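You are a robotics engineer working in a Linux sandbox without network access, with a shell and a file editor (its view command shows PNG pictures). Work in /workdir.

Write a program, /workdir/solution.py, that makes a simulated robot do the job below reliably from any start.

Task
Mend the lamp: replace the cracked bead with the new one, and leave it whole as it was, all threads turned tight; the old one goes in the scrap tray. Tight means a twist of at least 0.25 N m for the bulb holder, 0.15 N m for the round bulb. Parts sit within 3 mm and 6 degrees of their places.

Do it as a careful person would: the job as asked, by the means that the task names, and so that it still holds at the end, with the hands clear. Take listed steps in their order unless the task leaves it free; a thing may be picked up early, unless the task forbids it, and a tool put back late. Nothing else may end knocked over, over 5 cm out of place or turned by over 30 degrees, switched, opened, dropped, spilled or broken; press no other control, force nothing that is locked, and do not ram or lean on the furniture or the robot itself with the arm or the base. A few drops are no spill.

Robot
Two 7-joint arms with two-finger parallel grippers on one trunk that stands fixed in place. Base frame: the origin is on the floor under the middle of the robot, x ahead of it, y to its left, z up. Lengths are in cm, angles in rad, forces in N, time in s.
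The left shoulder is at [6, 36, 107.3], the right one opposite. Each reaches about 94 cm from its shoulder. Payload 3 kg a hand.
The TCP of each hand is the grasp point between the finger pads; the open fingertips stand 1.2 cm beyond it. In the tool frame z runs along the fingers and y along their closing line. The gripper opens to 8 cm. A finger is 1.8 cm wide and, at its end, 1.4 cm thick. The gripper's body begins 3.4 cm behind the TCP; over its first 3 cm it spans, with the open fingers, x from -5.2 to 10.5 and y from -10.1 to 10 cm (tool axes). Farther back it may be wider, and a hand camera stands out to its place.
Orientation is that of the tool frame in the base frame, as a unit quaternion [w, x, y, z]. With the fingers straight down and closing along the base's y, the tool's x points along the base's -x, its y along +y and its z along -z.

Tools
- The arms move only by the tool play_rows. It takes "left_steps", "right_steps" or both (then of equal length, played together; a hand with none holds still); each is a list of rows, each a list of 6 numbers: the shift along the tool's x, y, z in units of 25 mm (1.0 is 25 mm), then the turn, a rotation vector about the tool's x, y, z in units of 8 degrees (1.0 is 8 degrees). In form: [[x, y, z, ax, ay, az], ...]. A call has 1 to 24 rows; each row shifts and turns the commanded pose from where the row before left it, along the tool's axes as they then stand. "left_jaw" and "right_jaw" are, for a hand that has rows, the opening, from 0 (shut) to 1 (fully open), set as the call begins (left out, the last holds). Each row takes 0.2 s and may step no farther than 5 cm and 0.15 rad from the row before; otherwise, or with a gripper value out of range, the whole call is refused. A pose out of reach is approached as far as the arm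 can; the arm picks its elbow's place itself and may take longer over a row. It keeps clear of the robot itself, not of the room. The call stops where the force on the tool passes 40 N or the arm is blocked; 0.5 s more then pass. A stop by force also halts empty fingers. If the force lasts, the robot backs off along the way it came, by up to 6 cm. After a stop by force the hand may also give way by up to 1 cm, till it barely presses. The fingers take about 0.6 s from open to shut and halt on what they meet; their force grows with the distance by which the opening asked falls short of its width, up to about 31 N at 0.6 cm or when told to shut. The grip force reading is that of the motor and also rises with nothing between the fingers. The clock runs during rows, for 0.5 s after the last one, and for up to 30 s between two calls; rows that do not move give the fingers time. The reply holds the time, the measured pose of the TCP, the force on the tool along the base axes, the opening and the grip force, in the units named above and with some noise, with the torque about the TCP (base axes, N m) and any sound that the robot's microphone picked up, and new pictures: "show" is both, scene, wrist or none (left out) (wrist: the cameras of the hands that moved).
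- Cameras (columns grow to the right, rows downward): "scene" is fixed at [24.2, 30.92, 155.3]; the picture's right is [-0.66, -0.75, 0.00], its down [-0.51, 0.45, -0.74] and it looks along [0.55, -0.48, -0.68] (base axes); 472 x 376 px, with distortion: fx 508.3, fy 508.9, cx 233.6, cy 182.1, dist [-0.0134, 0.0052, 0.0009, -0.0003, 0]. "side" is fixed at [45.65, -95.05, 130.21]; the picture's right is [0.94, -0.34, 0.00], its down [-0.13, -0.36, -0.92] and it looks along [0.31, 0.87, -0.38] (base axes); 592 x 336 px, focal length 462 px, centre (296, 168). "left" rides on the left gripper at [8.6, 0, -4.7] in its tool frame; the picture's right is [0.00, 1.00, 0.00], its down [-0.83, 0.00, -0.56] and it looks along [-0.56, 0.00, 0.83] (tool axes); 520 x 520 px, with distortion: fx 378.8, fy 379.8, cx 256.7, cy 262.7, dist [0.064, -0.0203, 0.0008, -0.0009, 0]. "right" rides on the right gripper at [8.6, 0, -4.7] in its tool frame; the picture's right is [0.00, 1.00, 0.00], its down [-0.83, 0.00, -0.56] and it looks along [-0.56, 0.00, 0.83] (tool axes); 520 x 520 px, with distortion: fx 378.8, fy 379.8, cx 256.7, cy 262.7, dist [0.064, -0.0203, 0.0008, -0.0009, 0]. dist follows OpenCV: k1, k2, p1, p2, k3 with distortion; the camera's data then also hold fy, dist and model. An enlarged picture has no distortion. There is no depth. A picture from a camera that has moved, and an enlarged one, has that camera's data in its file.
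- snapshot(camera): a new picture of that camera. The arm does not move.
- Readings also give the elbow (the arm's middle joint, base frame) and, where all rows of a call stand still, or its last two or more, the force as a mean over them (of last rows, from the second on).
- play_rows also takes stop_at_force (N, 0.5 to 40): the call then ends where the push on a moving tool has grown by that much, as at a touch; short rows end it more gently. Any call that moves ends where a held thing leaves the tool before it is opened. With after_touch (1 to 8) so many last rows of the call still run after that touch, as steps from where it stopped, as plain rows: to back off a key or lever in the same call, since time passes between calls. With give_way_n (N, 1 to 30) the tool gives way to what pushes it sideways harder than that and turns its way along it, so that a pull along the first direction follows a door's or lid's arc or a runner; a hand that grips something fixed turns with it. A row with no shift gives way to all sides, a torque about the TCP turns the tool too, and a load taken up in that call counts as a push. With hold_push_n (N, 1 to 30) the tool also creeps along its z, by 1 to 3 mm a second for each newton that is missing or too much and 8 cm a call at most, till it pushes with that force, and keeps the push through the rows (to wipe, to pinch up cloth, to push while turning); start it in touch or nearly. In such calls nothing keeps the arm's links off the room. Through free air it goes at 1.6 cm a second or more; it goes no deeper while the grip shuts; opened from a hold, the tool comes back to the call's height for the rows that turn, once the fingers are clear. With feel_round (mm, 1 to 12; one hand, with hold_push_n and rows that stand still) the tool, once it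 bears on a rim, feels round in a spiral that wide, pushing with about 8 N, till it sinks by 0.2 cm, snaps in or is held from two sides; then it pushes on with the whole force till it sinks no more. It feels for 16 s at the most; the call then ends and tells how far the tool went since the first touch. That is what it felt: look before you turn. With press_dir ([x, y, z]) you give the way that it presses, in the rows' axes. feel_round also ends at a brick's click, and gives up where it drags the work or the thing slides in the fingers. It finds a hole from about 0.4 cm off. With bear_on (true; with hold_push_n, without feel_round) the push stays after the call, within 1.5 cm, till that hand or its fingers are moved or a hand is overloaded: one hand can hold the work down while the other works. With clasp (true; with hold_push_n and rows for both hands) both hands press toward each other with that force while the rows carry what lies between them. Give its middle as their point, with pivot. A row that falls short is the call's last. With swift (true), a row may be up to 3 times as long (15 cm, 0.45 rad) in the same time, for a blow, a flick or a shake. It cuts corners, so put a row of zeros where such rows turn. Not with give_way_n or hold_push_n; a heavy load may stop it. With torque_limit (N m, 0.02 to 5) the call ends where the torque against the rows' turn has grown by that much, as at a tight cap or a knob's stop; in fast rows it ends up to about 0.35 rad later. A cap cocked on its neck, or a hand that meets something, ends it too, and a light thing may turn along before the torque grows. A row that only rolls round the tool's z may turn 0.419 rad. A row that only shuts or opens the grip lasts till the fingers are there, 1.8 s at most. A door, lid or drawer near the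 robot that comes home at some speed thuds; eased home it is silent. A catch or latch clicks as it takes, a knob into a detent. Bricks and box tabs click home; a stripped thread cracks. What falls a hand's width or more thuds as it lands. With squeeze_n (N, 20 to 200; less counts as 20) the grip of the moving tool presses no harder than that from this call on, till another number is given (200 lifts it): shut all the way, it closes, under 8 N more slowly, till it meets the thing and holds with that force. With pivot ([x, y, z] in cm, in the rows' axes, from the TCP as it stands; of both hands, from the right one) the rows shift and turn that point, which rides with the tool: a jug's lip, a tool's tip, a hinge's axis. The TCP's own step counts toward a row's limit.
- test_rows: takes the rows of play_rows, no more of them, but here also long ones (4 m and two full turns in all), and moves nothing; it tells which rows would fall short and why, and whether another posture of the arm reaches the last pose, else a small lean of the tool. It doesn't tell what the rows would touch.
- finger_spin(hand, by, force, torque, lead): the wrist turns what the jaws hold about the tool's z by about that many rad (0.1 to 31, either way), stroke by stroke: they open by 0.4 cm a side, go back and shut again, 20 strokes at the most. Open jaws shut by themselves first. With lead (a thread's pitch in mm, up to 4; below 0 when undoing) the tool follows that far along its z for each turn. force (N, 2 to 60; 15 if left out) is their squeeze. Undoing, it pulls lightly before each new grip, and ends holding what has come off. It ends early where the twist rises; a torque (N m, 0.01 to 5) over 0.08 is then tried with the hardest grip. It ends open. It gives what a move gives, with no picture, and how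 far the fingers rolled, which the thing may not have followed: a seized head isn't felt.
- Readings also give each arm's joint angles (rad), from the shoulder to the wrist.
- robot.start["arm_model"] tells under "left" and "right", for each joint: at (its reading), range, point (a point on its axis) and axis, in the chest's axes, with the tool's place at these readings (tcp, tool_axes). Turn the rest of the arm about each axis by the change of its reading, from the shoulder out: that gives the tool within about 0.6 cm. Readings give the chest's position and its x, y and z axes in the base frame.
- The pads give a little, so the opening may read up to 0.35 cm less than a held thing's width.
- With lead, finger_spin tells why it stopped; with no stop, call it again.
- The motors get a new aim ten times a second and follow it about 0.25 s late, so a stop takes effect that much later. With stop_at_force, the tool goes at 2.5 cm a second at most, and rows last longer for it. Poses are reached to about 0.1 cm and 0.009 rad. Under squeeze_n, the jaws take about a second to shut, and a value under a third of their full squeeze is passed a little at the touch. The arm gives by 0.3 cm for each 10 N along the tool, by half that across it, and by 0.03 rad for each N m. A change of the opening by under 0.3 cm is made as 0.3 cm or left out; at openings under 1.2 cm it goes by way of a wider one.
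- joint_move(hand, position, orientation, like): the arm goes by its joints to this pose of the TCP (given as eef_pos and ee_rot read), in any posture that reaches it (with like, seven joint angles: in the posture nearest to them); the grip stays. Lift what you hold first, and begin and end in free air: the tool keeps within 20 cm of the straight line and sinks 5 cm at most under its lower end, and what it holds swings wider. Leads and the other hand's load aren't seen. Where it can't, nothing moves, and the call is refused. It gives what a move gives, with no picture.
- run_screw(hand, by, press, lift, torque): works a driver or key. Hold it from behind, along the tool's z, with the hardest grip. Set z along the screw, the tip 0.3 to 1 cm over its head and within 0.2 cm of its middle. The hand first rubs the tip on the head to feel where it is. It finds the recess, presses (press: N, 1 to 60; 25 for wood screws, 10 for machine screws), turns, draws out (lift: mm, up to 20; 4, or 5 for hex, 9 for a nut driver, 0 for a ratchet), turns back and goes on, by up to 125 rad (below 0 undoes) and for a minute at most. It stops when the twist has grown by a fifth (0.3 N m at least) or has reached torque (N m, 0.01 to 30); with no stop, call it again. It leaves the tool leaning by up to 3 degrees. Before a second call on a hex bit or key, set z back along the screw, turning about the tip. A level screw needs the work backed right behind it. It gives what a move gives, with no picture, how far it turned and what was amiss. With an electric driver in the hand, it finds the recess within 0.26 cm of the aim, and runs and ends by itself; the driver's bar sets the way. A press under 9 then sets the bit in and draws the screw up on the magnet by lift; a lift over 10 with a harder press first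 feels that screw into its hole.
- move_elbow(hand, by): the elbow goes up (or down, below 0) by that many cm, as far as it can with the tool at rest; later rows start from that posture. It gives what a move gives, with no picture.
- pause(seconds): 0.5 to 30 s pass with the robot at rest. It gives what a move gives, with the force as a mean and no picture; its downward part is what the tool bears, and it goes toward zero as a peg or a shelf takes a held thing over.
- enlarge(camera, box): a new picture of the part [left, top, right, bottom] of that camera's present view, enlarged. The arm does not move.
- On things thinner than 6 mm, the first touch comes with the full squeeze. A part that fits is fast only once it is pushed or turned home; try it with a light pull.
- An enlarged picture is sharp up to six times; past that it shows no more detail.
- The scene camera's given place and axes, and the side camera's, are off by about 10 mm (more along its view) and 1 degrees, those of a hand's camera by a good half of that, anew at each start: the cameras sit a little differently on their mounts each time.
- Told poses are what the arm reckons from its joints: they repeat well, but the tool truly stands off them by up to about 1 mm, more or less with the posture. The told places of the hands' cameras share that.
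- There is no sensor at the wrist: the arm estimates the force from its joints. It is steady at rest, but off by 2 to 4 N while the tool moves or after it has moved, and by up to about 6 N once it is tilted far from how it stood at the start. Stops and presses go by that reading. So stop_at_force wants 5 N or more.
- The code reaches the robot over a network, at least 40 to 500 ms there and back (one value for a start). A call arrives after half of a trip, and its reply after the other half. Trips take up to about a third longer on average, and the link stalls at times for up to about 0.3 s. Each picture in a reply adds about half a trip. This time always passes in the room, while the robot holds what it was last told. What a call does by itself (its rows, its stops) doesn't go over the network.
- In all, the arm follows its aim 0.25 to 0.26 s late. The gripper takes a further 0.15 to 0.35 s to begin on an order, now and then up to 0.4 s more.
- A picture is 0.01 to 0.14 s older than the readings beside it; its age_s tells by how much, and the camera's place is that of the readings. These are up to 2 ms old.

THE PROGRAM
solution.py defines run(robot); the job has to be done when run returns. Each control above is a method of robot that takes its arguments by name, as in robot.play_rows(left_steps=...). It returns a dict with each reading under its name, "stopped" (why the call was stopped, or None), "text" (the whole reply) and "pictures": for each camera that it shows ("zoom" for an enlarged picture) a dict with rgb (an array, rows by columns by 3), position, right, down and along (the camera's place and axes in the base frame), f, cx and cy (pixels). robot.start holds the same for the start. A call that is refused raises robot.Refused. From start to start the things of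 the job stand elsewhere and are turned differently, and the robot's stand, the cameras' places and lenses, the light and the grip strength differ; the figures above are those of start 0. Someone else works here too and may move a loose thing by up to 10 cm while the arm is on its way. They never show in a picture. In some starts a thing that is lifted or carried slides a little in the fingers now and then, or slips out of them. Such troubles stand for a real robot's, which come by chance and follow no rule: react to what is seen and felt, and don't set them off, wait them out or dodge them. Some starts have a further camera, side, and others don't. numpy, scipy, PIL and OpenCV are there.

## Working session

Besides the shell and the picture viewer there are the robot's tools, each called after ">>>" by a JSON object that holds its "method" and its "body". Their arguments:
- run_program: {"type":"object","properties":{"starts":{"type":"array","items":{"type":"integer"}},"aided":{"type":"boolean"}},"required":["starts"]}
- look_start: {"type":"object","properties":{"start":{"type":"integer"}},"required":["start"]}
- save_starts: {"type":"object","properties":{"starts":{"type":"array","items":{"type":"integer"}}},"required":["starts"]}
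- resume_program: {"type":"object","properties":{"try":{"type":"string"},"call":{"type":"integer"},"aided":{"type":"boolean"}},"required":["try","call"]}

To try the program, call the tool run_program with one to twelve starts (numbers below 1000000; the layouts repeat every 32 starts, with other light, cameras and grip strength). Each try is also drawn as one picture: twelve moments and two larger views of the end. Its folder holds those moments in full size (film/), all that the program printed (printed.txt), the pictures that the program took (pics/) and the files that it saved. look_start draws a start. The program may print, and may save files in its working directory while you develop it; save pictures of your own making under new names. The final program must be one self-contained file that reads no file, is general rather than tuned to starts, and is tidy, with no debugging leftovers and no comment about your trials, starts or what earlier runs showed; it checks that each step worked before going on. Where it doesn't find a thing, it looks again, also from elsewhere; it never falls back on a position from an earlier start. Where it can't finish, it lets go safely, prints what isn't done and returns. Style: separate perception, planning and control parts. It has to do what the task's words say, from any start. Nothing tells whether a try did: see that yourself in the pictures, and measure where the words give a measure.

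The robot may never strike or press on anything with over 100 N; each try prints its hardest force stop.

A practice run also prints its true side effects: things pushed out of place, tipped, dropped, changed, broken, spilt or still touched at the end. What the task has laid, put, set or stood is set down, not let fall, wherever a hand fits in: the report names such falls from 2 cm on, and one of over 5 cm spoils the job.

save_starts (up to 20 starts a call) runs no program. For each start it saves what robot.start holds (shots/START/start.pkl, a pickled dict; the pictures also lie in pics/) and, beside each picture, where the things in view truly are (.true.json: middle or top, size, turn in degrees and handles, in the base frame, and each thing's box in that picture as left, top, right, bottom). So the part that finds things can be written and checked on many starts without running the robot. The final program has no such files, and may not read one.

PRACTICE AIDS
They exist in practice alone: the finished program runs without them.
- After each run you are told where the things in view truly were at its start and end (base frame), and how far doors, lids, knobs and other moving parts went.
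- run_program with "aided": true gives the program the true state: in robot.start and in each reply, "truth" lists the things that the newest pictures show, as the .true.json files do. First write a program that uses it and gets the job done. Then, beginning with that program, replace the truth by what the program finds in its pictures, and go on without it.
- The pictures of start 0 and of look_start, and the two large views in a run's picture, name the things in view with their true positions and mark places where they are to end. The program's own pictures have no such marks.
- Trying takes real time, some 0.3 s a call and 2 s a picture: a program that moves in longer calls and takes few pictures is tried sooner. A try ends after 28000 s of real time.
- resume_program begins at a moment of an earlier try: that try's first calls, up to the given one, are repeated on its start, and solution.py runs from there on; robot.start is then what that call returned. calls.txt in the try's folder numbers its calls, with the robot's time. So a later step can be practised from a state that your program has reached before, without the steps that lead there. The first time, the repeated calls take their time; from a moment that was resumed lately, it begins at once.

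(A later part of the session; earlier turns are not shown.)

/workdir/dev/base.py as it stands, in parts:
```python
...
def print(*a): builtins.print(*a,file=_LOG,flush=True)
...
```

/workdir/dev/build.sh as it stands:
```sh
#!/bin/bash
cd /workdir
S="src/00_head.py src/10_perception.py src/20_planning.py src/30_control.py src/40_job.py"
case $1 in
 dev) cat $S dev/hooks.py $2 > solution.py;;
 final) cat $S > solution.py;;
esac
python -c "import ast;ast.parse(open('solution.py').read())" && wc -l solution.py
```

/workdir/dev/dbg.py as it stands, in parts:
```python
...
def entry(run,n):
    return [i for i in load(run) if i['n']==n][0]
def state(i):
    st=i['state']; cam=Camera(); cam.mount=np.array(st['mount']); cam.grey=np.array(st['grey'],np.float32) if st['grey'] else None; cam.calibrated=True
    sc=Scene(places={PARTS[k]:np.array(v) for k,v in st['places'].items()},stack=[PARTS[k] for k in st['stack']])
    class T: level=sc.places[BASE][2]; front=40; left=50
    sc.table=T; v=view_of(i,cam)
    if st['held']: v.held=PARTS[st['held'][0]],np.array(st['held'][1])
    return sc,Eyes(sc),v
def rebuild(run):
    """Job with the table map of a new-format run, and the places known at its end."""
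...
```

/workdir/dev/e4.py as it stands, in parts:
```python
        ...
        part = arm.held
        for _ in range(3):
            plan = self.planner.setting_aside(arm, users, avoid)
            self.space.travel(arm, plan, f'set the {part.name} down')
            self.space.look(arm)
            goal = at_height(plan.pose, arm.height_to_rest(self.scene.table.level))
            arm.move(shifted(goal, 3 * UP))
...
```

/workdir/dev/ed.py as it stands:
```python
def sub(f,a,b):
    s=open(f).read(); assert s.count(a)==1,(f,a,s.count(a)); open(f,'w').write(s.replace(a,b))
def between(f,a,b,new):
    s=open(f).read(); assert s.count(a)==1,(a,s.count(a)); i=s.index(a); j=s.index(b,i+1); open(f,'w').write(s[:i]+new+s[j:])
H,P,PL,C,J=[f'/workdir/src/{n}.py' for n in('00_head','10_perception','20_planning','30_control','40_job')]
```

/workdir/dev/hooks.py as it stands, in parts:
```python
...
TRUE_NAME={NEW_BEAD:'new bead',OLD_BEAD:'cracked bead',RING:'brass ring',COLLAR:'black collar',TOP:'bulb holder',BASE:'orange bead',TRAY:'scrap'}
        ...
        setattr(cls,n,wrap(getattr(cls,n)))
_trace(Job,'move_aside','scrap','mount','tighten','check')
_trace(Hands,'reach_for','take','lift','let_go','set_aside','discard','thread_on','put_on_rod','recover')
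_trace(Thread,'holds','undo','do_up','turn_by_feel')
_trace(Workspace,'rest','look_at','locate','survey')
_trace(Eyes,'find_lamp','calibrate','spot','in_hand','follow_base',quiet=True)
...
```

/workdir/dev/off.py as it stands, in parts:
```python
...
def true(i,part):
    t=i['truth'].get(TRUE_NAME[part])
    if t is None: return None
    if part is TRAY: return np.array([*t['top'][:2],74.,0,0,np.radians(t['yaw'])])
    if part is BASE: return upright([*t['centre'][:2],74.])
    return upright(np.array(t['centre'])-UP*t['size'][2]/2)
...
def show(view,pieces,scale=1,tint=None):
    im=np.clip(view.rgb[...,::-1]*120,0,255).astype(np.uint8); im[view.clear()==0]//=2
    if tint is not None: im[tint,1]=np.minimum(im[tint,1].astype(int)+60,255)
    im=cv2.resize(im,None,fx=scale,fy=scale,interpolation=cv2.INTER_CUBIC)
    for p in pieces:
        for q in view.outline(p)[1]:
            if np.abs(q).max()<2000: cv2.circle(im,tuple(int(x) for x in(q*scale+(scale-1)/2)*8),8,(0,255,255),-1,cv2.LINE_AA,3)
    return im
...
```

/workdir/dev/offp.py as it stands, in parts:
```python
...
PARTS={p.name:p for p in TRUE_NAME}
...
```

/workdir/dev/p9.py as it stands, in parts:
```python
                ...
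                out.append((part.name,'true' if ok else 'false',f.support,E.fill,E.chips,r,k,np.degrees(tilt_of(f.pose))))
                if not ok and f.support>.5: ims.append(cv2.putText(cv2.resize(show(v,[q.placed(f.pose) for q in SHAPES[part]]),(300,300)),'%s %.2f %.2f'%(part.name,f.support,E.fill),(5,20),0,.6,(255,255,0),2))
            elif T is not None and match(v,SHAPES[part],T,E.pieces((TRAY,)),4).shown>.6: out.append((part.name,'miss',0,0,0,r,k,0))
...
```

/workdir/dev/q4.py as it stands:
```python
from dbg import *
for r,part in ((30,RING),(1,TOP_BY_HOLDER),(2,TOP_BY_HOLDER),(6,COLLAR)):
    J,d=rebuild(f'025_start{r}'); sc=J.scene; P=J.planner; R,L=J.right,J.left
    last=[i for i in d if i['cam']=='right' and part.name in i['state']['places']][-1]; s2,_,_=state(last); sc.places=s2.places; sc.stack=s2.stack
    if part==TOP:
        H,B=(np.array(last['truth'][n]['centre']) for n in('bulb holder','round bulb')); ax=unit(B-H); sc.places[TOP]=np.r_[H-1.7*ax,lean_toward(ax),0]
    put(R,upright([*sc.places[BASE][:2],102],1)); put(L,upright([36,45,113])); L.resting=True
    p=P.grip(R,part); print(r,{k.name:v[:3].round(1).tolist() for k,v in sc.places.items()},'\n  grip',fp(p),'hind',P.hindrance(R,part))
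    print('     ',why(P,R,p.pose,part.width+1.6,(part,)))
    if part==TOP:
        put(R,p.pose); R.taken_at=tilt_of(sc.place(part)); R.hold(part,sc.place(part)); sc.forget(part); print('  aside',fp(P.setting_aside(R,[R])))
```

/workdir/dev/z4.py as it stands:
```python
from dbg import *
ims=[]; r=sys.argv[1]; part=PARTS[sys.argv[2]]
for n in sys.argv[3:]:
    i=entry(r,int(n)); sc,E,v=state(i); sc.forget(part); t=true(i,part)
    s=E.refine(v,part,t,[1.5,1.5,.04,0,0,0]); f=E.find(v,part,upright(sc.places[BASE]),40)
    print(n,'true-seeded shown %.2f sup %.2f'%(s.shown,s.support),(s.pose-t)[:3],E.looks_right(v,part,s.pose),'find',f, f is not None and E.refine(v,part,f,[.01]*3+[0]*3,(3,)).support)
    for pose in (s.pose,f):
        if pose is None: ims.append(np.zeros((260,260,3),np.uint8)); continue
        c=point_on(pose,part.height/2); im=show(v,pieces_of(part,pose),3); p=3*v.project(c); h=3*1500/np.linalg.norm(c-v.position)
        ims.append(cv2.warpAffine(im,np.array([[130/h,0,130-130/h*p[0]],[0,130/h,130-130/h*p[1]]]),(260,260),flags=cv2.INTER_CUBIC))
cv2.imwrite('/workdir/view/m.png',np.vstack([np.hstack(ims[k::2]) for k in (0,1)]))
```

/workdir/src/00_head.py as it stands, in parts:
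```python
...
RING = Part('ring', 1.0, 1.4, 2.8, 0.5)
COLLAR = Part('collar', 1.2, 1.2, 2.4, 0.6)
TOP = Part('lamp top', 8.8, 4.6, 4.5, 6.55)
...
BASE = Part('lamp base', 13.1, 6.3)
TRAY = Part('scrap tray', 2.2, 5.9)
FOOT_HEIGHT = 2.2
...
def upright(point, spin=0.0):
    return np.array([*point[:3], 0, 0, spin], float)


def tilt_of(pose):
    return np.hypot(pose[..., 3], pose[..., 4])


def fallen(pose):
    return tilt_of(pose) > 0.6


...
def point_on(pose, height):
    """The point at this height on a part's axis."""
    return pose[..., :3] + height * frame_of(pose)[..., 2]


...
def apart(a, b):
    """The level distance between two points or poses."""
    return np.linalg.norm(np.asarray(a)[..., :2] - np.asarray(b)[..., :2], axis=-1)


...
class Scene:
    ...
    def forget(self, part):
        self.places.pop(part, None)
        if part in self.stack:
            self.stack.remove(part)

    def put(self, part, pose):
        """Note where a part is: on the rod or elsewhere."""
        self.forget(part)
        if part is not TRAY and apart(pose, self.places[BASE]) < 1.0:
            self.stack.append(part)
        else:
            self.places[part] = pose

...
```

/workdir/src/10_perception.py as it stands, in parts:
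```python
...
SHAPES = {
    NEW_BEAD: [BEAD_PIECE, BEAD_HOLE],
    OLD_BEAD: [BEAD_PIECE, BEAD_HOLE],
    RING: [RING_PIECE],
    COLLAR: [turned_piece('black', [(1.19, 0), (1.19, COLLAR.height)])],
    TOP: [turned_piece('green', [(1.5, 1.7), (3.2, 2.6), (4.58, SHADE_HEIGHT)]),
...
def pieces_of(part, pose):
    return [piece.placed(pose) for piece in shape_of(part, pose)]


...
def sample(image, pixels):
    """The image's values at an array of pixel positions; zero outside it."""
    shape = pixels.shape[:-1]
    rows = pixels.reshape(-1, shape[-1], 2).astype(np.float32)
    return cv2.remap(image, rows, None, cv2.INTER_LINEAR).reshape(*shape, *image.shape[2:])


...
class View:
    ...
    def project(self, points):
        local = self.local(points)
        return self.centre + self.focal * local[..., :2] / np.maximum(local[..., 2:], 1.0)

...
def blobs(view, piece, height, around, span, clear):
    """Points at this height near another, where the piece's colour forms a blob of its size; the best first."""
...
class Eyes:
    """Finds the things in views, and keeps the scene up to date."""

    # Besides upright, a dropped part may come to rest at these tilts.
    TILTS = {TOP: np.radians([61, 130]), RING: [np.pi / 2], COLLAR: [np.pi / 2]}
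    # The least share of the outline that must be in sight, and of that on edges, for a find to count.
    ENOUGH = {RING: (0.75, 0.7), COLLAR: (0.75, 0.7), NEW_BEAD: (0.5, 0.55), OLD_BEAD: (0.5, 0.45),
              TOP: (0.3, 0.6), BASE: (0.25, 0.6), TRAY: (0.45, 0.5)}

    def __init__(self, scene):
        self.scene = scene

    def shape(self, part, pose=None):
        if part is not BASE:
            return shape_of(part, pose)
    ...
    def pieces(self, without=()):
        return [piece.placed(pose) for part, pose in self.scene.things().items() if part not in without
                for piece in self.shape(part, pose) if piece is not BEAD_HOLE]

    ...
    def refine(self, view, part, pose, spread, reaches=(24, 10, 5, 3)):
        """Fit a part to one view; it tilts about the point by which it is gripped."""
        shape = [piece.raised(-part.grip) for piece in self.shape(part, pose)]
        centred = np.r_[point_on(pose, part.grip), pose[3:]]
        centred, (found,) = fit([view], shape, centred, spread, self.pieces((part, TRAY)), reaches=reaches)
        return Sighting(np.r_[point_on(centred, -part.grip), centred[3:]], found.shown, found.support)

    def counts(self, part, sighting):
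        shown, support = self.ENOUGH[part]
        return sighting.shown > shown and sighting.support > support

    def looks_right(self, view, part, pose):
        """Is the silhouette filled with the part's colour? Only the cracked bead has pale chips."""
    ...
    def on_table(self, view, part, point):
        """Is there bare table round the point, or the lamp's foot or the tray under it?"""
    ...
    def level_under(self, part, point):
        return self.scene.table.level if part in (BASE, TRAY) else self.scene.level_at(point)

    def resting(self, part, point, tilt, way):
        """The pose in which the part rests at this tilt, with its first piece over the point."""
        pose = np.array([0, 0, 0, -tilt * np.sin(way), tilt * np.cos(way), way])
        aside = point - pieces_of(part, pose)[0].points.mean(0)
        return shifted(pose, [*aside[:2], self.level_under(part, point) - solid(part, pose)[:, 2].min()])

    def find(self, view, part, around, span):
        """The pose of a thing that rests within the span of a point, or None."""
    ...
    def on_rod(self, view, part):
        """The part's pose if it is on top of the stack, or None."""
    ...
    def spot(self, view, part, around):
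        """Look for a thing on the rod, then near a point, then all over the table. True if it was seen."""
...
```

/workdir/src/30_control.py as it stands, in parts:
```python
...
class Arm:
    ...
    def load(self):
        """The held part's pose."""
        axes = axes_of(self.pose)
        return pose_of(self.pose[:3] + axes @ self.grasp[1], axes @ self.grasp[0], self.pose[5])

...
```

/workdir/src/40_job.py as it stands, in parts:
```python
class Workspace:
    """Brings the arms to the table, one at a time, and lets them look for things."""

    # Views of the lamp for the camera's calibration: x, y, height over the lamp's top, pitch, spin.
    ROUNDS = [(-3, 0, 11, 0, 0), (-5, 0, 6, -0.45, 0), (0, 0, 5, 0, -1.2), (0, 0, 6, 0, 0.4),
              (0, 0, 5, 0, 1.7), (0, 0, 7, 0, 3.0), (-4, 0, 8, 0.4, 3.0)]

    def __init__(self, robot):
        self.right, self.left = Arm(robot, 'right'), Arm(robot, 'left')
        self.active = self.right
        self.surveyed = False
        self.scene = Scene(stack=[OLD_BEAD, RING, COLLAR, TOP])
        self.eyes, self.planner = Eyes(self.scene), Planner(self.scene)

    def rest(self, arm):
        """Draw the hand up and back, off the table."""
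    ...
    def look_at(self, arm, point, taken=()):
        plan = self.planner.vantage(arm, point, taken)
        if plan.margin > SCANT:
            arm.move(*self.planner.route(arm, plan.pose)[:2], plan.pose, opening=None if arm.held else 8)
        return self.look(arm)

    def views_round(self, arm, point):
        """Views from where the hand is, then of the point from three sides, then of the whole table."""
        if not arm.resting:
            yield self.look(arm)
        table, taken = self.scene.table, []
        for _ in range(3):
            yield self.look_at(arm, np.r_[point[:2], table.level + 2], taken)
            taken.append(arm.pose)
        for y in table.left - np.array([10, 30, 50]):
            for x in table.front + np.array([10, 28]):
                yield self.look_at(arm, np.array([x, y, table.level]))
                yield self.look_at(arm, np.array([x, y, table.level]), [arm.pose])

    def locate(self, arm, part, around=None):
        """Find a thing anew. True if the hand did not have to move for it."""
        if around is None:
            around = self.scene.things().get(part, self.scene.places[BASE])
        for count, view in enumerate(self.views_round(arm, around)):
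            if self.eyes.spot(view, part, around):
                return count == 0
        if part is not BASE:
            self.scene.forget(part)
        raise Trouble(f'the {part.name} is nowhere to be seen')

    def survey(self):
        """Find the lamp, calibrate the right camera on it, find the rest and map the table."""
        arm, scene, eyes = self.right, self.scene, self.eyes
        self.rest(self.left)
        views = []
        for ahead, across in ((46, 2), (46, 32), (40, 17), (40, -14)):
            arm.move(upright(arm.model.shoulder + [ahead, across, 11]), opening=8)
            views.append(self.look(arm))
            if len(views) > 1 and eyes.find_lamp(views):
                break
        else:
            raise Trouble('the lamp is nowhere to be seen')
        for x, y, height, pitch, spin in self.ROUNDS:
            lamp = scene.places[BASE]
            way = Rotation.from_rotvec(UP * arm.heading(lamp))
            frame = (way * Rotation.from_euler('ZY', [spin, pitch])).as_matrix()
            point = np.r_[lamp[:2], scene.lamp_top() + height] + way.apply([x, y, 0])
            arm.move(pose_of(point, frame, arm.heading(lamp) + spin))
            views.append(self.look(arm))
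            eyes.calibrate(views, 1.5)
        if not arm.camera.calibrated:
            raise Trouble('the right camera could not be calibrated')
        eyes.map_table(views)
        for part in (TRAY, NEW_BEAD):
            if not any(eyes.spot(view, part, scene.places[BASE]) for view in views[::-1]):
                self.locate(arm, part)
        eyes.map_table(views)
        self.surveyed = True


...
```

View /workdir/view/m.png

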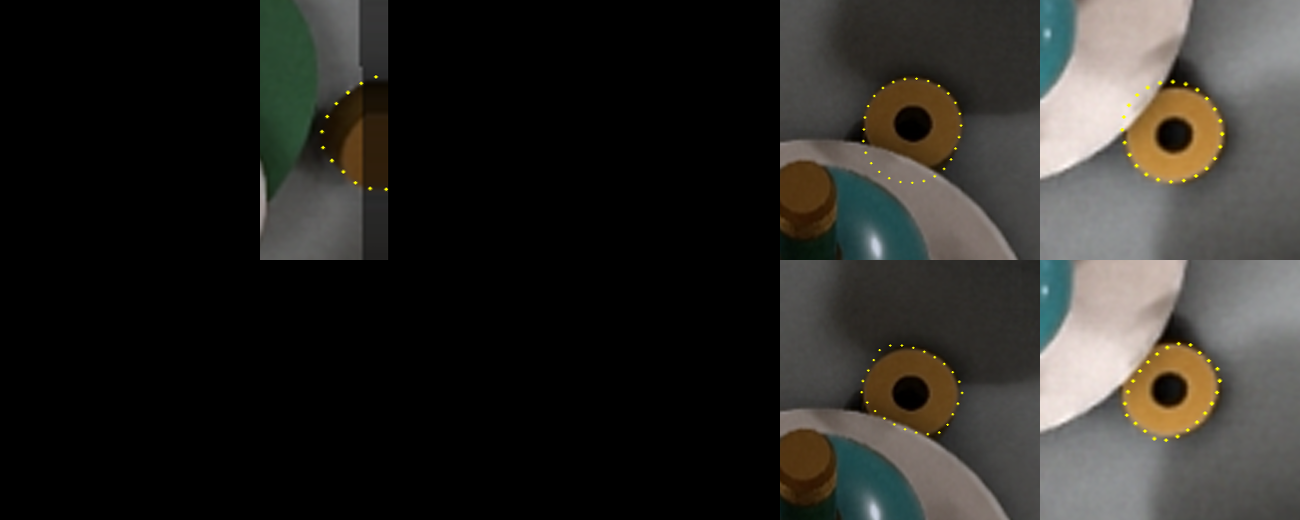

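```bash
cd /workdir/dev && cat > e5.py <<'E'
from ed import *
sub(P,"ENOUGH = {RING: (0.75, 0.7), COLLAR: (0.75, 0.7),","ENOUGH = {RING: (0.6, 0.7), COLLAR: (0.6, 0.7),")
between(J,"        for _ in range(3):\n            yield self.look_at(arm, np.r_[point[:2]","        for y in table.left",'''        for _ in range(3):
            view = self.look_at(arm, np.r_[point[:2], table.level + 2], taken)
            taken.append(view.tool)
            yield view
''')
between(J,"        for count, view in enumerate(self.views_round(arm, around)):\n            if self.eyes.spot","        if part is not BASE:",'''        for count, view in enumerate(self.views_round(arm, around)):
            if not self.eyes.spot(view, part, around):
                continue
            if part not in self.MISTAKABLE or apart(self.scene.places.get(part, around), around) < 2:
                return count == 0
            if self.confirm(arm, part):
                return False
''')
sub(J,'''    def survey(self):''','''    def confirm(self, arm, part):
        """Look from other sides at a part that has turned up in a new place. True if it is seen there again."""
        place, taken = self.scene.place(part), []
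        for _ in range(3):
            taken.append(arm.pose)
            pose = self.eyes.find(self.look_at(arm, place, taken), part, place, 3)
            if pose is not None and apart(point_on(pose, part.grip), point_on(place, part.grip)) < 1.0:
                self.scene.put(part, pose)
                return True
        self.scene.forget(part)
        return False

    def survey(self):''')
sub(J,'''(-4, 0, 8, 0.4, 3.0)]
''','''(-4, 0, 8, 0.4, 3.0)]
    MISTAKABLE = (RING, COLLAR, TOP)    # one view may mislead about where or how these lie
''')
E
python e5.py && cat > z5.py <<'E'
from dbg import *
import random; random.seed(int(sys.argv[1])); tp=fp_=miss=0
for r in sys.argv[2:]:
    J,d=rebuild(r); d=[i for i in d if i['cam'] in('right','left') and i['state']['mount'] and not i['label'].startswith('survey') and not i['state']['held'] and 'undo' not in i['label'] and 'do_up' not in i['label']]
    for i in random.sample(d,min(len(d),14)):
        sc,E,v=state(i); sc.table=J.scene.table
        for part in (RING,COLLAR):
            s2=replace(sc,places=dict(sc.places),stack=list(sc.stack)); E=Eyes(s2); t=true(i,part)
            if part in s2.places: s2.forget(part)
            f=E.find(v,part,upright(sc.places[BASE]+[0,-15,0,0,0,0]),40)
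            if f is None: continue
            s=E.refine(v,part,f,[.01]*3+[0]*3,(3,))
            if t is not None and apart(point_on(f,part.height/2),t)<1:
                tp+=1
                if fallen(f)!=(i['truth'][TRUE_NAME[part]]['tilt']>45): print('TILT',r,i['n'],part.name,'%.2f %.2f'%(s.shown,s.support))
            else: fp_+=1; print('FP',r,i['n'],part.name,f[:3].round(0),'tilt %.1f shown %.2f sup %.2f'%(tilt_of(f),s.shown,s.support))
print('tp',tp,'fp',fp_)
E
(timeout 560 python z5.py 1 025_start30 025_start6 025_start9 025_start29 025_start11 025_start12 > /tmp/a.txt 2>&1 &); timeout 560 python z5.py 2 024_start27 024_start22 024_start13 024_start18 024_start19 024_start28 > /tmp/b.txt 2>&1; sleep 15; cat /tmp/a.txt /tmp/b.txt
```

```text
FP 025_start30 168 ring [ 79. -55.  75.] tilt 1.5 shown 1.00 sup 0.71
FP 025_start6 181 ring [ 83. -60.  75.] tilt 1.6 shown 1.00 sup 0.83
FP 025_start6 181 collar [ 83. -54.  75.] tilt 1.6 shown 1.00 sup 0.79
TILT 025_start9 210 ring 1.00 0.96
TILT 025_start9 215 ring 1.00 0.96
TILT 025_start9 220 ring 1.00 0.94
TILT 025_start29 231 collar 1.00 0.93
TILT 025_start12 286 ring 1.00 0.96
TILT 025_start12 499 ring 1.00 0.96
FP 025_start12 247 ring [ 78. -18.  75.] tilt 1.5 shown 0.71 sup 0.71
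TILT 025_start12 279 ring 1.00 1.00
tp 36 fp 4
FP 024_start27 225 ring [57.  9. 76.] tilt 1.8 shown 0.69 sup 0.77
tp 31 fp 1
```

```bash
cd /workdir/dev && cat > z6.py <<'E'
from dbg import *
ims=[]
for a in sys.argv[1:]:
    r,n,p=a.split(':'); r=r.replace('_','_start'); part=PARTS[p]; J,_=rebuild(r)
    i=entry(r,int(n)); sc,E,v=state(i); sc.table=J.scene.table
    if part in sc.places: sc.forget(part)
    f=E.find(v,part,upright(sc.places[BASE]+[0,-15,0,0,0,0]),40); T=i['truth'][TRUE_NAME[part]]
    print(a,i['label'][-30:],'found',f,'true',T['centre'],T['tilt'])
    if f is None: continue
    c=point_on(f,part.height/2); im=show(v,pieces_of(part,f),3); p=3*v.project(c); h=3*2000/np.linalg.norm(c-v.position)
    ims.append(cv2.warpAffine(im,np.array([[130/h,0,130-130/h*p[0]],[0,130/h,130-130/h*p[1]]]),(260,260),flags=cv2.INTER_CUBIC))
while len(ims)%5: ims.append(ims[0]*0)
cv2.imwrite('/workdir/view/m.png',np.vstack([np.hstack(ims[k:k+5]) for k in range(0,len(ims),5)]))
E
python z6.py 025_30:168:ring 025_6:181:ring 025_6:181:collar 025_12:247:ring 024_27:225:ring 025_9:210:ring 025_9:220:ring 025_29:231:collar 025_12:286:ring 025_12:279:ring; grep "END black" ../runs/025_start6/log.txt
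```

```text
025_30:168:ring ecover / locate ring / look_at found [ 79.26 -54.88  75.3   -0.21  -1.45   3.14] true [69.6, -15.4, 74.5] 0
025_6:181:ring over / locate collar / look_at found [ 82.88 -59.99  75.34   0.21   1.57   0.  ] true [74.3, -18.9, 84.5] 0
025_6:181:collar over / locate collar / look_at found [ 82.64 -54.33  75.12   0.07   1.56   0.  ] true [83.5, -53.3, 76.2] 180
025_12:247:ring locate new bead / look_at found [ 78.31 -17.67  75.35  -1.11   1.05   0.79] true [65.9, -35.6, 74.5] 0
024_27:225:ring for new bead / locate new bead found [56.51  8.78 75.58  0.02  1.83  0.  ] true [66.9, -11.0, 74.5] 0
025_9:210:ring / reach_for ring / locate ring found [ 61.05 -38.44  74.03   0.     0.     0.  ] true [61.0, -38.5, 74.5] 180
025_9:220:ring / reach_for ring / locate ring found [ 61.08 -38.44  74.03   0.     0.     0.  ] true [61.0, -38.5, 74.5] 180
025_29:231:collar ach_for collar / locate collar found [ 74.28 -38.8   73.97   0.     0.     0.  ] true [74.2, -38.9, 74.6] 180
025_12:286:ring er / locate new bead / look_at found [ 65.66 -35.6   75.33  -1.03   1.07   0.79] true [65.9, -35.6, 74.5] 0
025_12:279:ring recover / locate new bead found [ 65.65 -35.68  75.25  -0.92   0.98   0.79] true [65.9, -35.6, 74.5] 0
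END black collar [83.5, -53.3, 76.2] tilt 180 yaw 135.0
```

View /workdir/view/m.png

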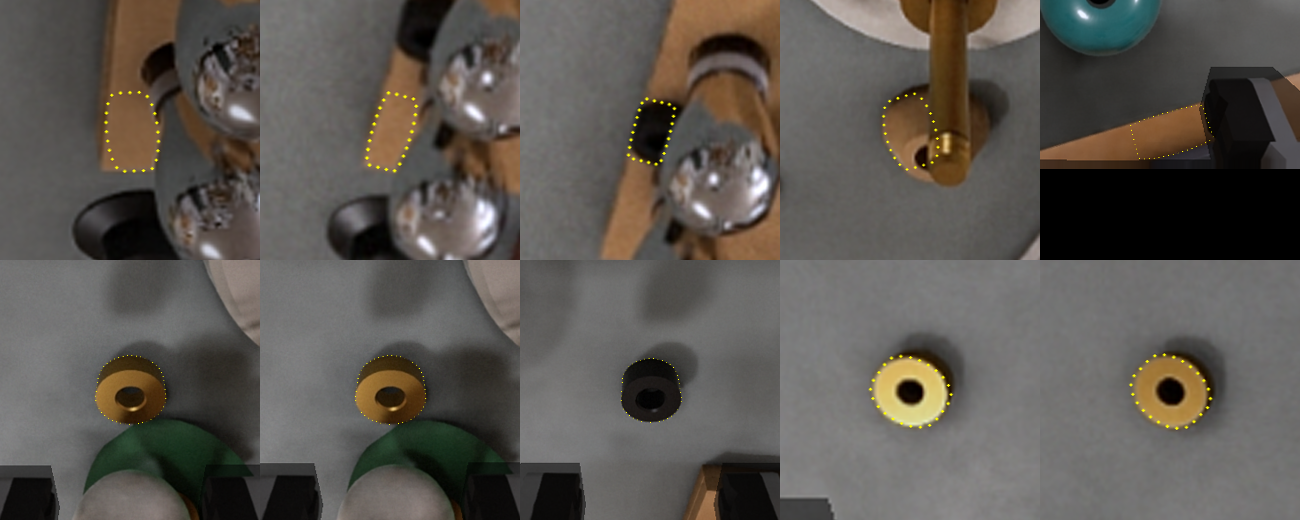

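```bash
cd /workdir/dev && cat > z7.py <<'E'
from dbg import *
import glob,os
for f in sorted(glob.glob('/workdir/runs/02[1-5]_start*/index.jsonl')):
    r=f.split('/')[-2]
    try: d=load(r)
    except Exception as e: continue
    for part in (RING,COLLAR):
        k=0
        for i in d:
            T=i['truth'].get(TRUE_NAME[part])
            if not T or not 60<T['tilt']<120 or 'state' not in i or i['state']['held'] or not i['state']['mount'] or i['cam']=='scene': continue
            sc,E,v=state(i); c=np.array(T['centre']); p=v.project(c)
            if not(20<p[0]<500 and 20<p[1]<500) or c[2]>78: continue
            sc.forget(part); k+=1
            if k>4: break
            fl=E.refine(v,part,E.resting(part,c,0,0),[1.5,1.5,.04,0,0,0])
            ly=max((E.refine(v,part,E.resting(part,c,np.pi/2,w),[1.5,1.5,.1,.2,.2,0]) for w in np.arange(8)*np.pi/4),key=lambda s:s.support)
            print(r,i['n'],part.name,'d%.0f'%np.linalg.norm(c-v.position),'flat %.2f edge %.2f shown %.2f'%(fl.support,ly.support,ly.shown))
for r,n in (('025_start12',286),('025_start12',279),('025_start12',499)):
    i=entry(r,n); sc,E,v=state(i); sc.forget(RING); print('flat true',E.refine(v,RING,true(i,RING),[1.5,1.5,.04,0,0,0]).support)
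E
python z7.py
```

```text
flat true 0.625
flat true 0.6666666666666666
flat true 0.5833333333333334
```

```bash
cd /workdir/dev && cat > e6.py <<'E'
from ed import *
between(P,"    def find(self, view, part, around, span):","    def on_rod(",'''    def candidates(self, view, part, around, span):
        """Points near another where the part's colour shows on the table or on the lamp's foot."""
        key, level = SHAPES[part][0], self.scene.table.level
        clear = view.clear([p for p in self.pieces((part,)) if p.colour == key.colour])
        return [p for rise in (0, FOOT_HEIGHT)
                for p in blobs(view, key, level + rise + key.points[:, 2].mean(), around, span, clear)
                if abs(self.level_under(part, p) - level - rise) < 1 and self.on_table(view, part, p)][:6]

    def standing(self, view, part, points):
        """Fits of the upright part at these points."""
        spins = np.arange(6) * np.pi / 6 if part is TRAY else [0]
        return [self.refine(view, part, self.resting(part, p, 0, spin), [1.5, 1.5, 0.04, 0, 0, 0.3 * (part is TRAY)])
                for p in points for spin in spins]

    def lying(self, view, part, points, last):
        """Fits of the fallen part at these points, and at its last known pose."""
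        poses = [self.resting(part, p, tilt, way) for p in points for tilt in self.TILTS.get(part, ())
                 for way in np.arange(8) * np.pi / 4] + [last] * int(fallen(last))
        reaches = (48, 24, 10, 5, 3) if part == TOP else (24, 10, 5, 3)
        found = [self.refine(view, part, pose, [1.5, 1.5, 0.1, 0.2, 0.2, 0], reaches) for pose in poses]
        return [s for s in found if s.support > 0.85 or part not in (RING, COLLAR)]

    def find(self, view, part, around, span):
        """The pose of a thing that rests within the span of another pose, or None."""
        points = self.candidates(view, part, around, span)
        found = self.standing(view, part, points)
        if not any(self.counts(part, s) and s.support > 0.85 for s in found):
            found += self.lying(view, part, points[:3], around)
        found = [s for s in found if self.counts(part, s) and self.looks_right(view, part, s.pose)]
        if not found:
            return None
        best = max(found, key=lambda s: s.support - 0.005 * apart(s.pose, around) - 0.05 * tilt_of(s.pose))
        if part in (RING, COLLAR) and fallen(best.pose):
            # From above, one that lies flat looks much like one on its edge, and is far more likely.
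            flat, = self.standing(view, part, [point_on(best.pose, part.grip)])
            best = flat if flat.support > 0.5 else best
        return best.pose

''')
E
python e6.py && sed -i "s/(i\['truth'\]\[TRUE_NAME\[part\]\]\['tilt'\]>45)/(45<i['truth'][TRUE_NAME[part]]['tilt']<135)/" z5.py && (timeout 560 python z5.py 1 025_start30 025_start6 025_start9 025_start29 025_start11 025_start12 > /tmp/a.txt 2>&1 &); timeout 560 python z5.py 2 024_start27 024_start22 024_start13 024_start18 024_start19 024_start28 > /tmp/b.txt 2>&1; sleep 25; cat /tmp/a.txt /tmp/b.txt; python z4.py 025_start30 ring 216 228; python q4.py 2>&1 | head -0
```

```text
tp 36 fp 0
tp 31 fp 0
216 true-seeded shown 0.67 sup 0.89 [ 0.11  0.16 -0.  ] True find [ 69.73 -15.3   73.9    0.     0.     0.  ] 0.8888888888888888
228 true-seeded shown 0.67 sup 1.00 [-0.04  0.1  -0.  ] True find [ 69.55 -15.34  73.89   0.     0.     0.  ] 1.0
```

```bash
cd /workdir && sed -i "s/_trace(Job,'move_aside','scrap'/_trace(Job,'make_room','move_aside','scrap'/; s/_trace(Workspace,'rest'/_trace(Workspace,'confirm','rest'/" dev/hooks.py && python dev/mkdrop.py '{"0":[["lamp top","set_aside",0.55]],"1":[["lamp top","put_on_rod",0.75]],"2":[["lamp top","set_aside",0.0]],"30":[["ring","set_aside",0.25],["collar","put_on_rod",0.8]],"3":[["lamp top","set_aside",0.3]],"4":[["lamp top","put_on_rod",0.6]],"7":[["lamp top","set_aside",0.4],["ring","put_on_rod",0.7]],"8":[["lamp top","put_on_rod",0.9]],"14":[["lamp top","set_aside",0.15]],"16":[["collar","set_aside",0.3],["ring","set_aside",0.3]],"20":[["ring","put_on_rod",0.55],["collar","put_on_rod",0.7]],"25":[["cracked bead","discard",0.3],["collar","put_on_rod",0.5]]}' && dev/build.sh dev dev/drop.py && python -m pyflakes solution.py 2>&1 | head -5
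```

```text
1820 solution.py
python3.13: No module named pyflakes
```

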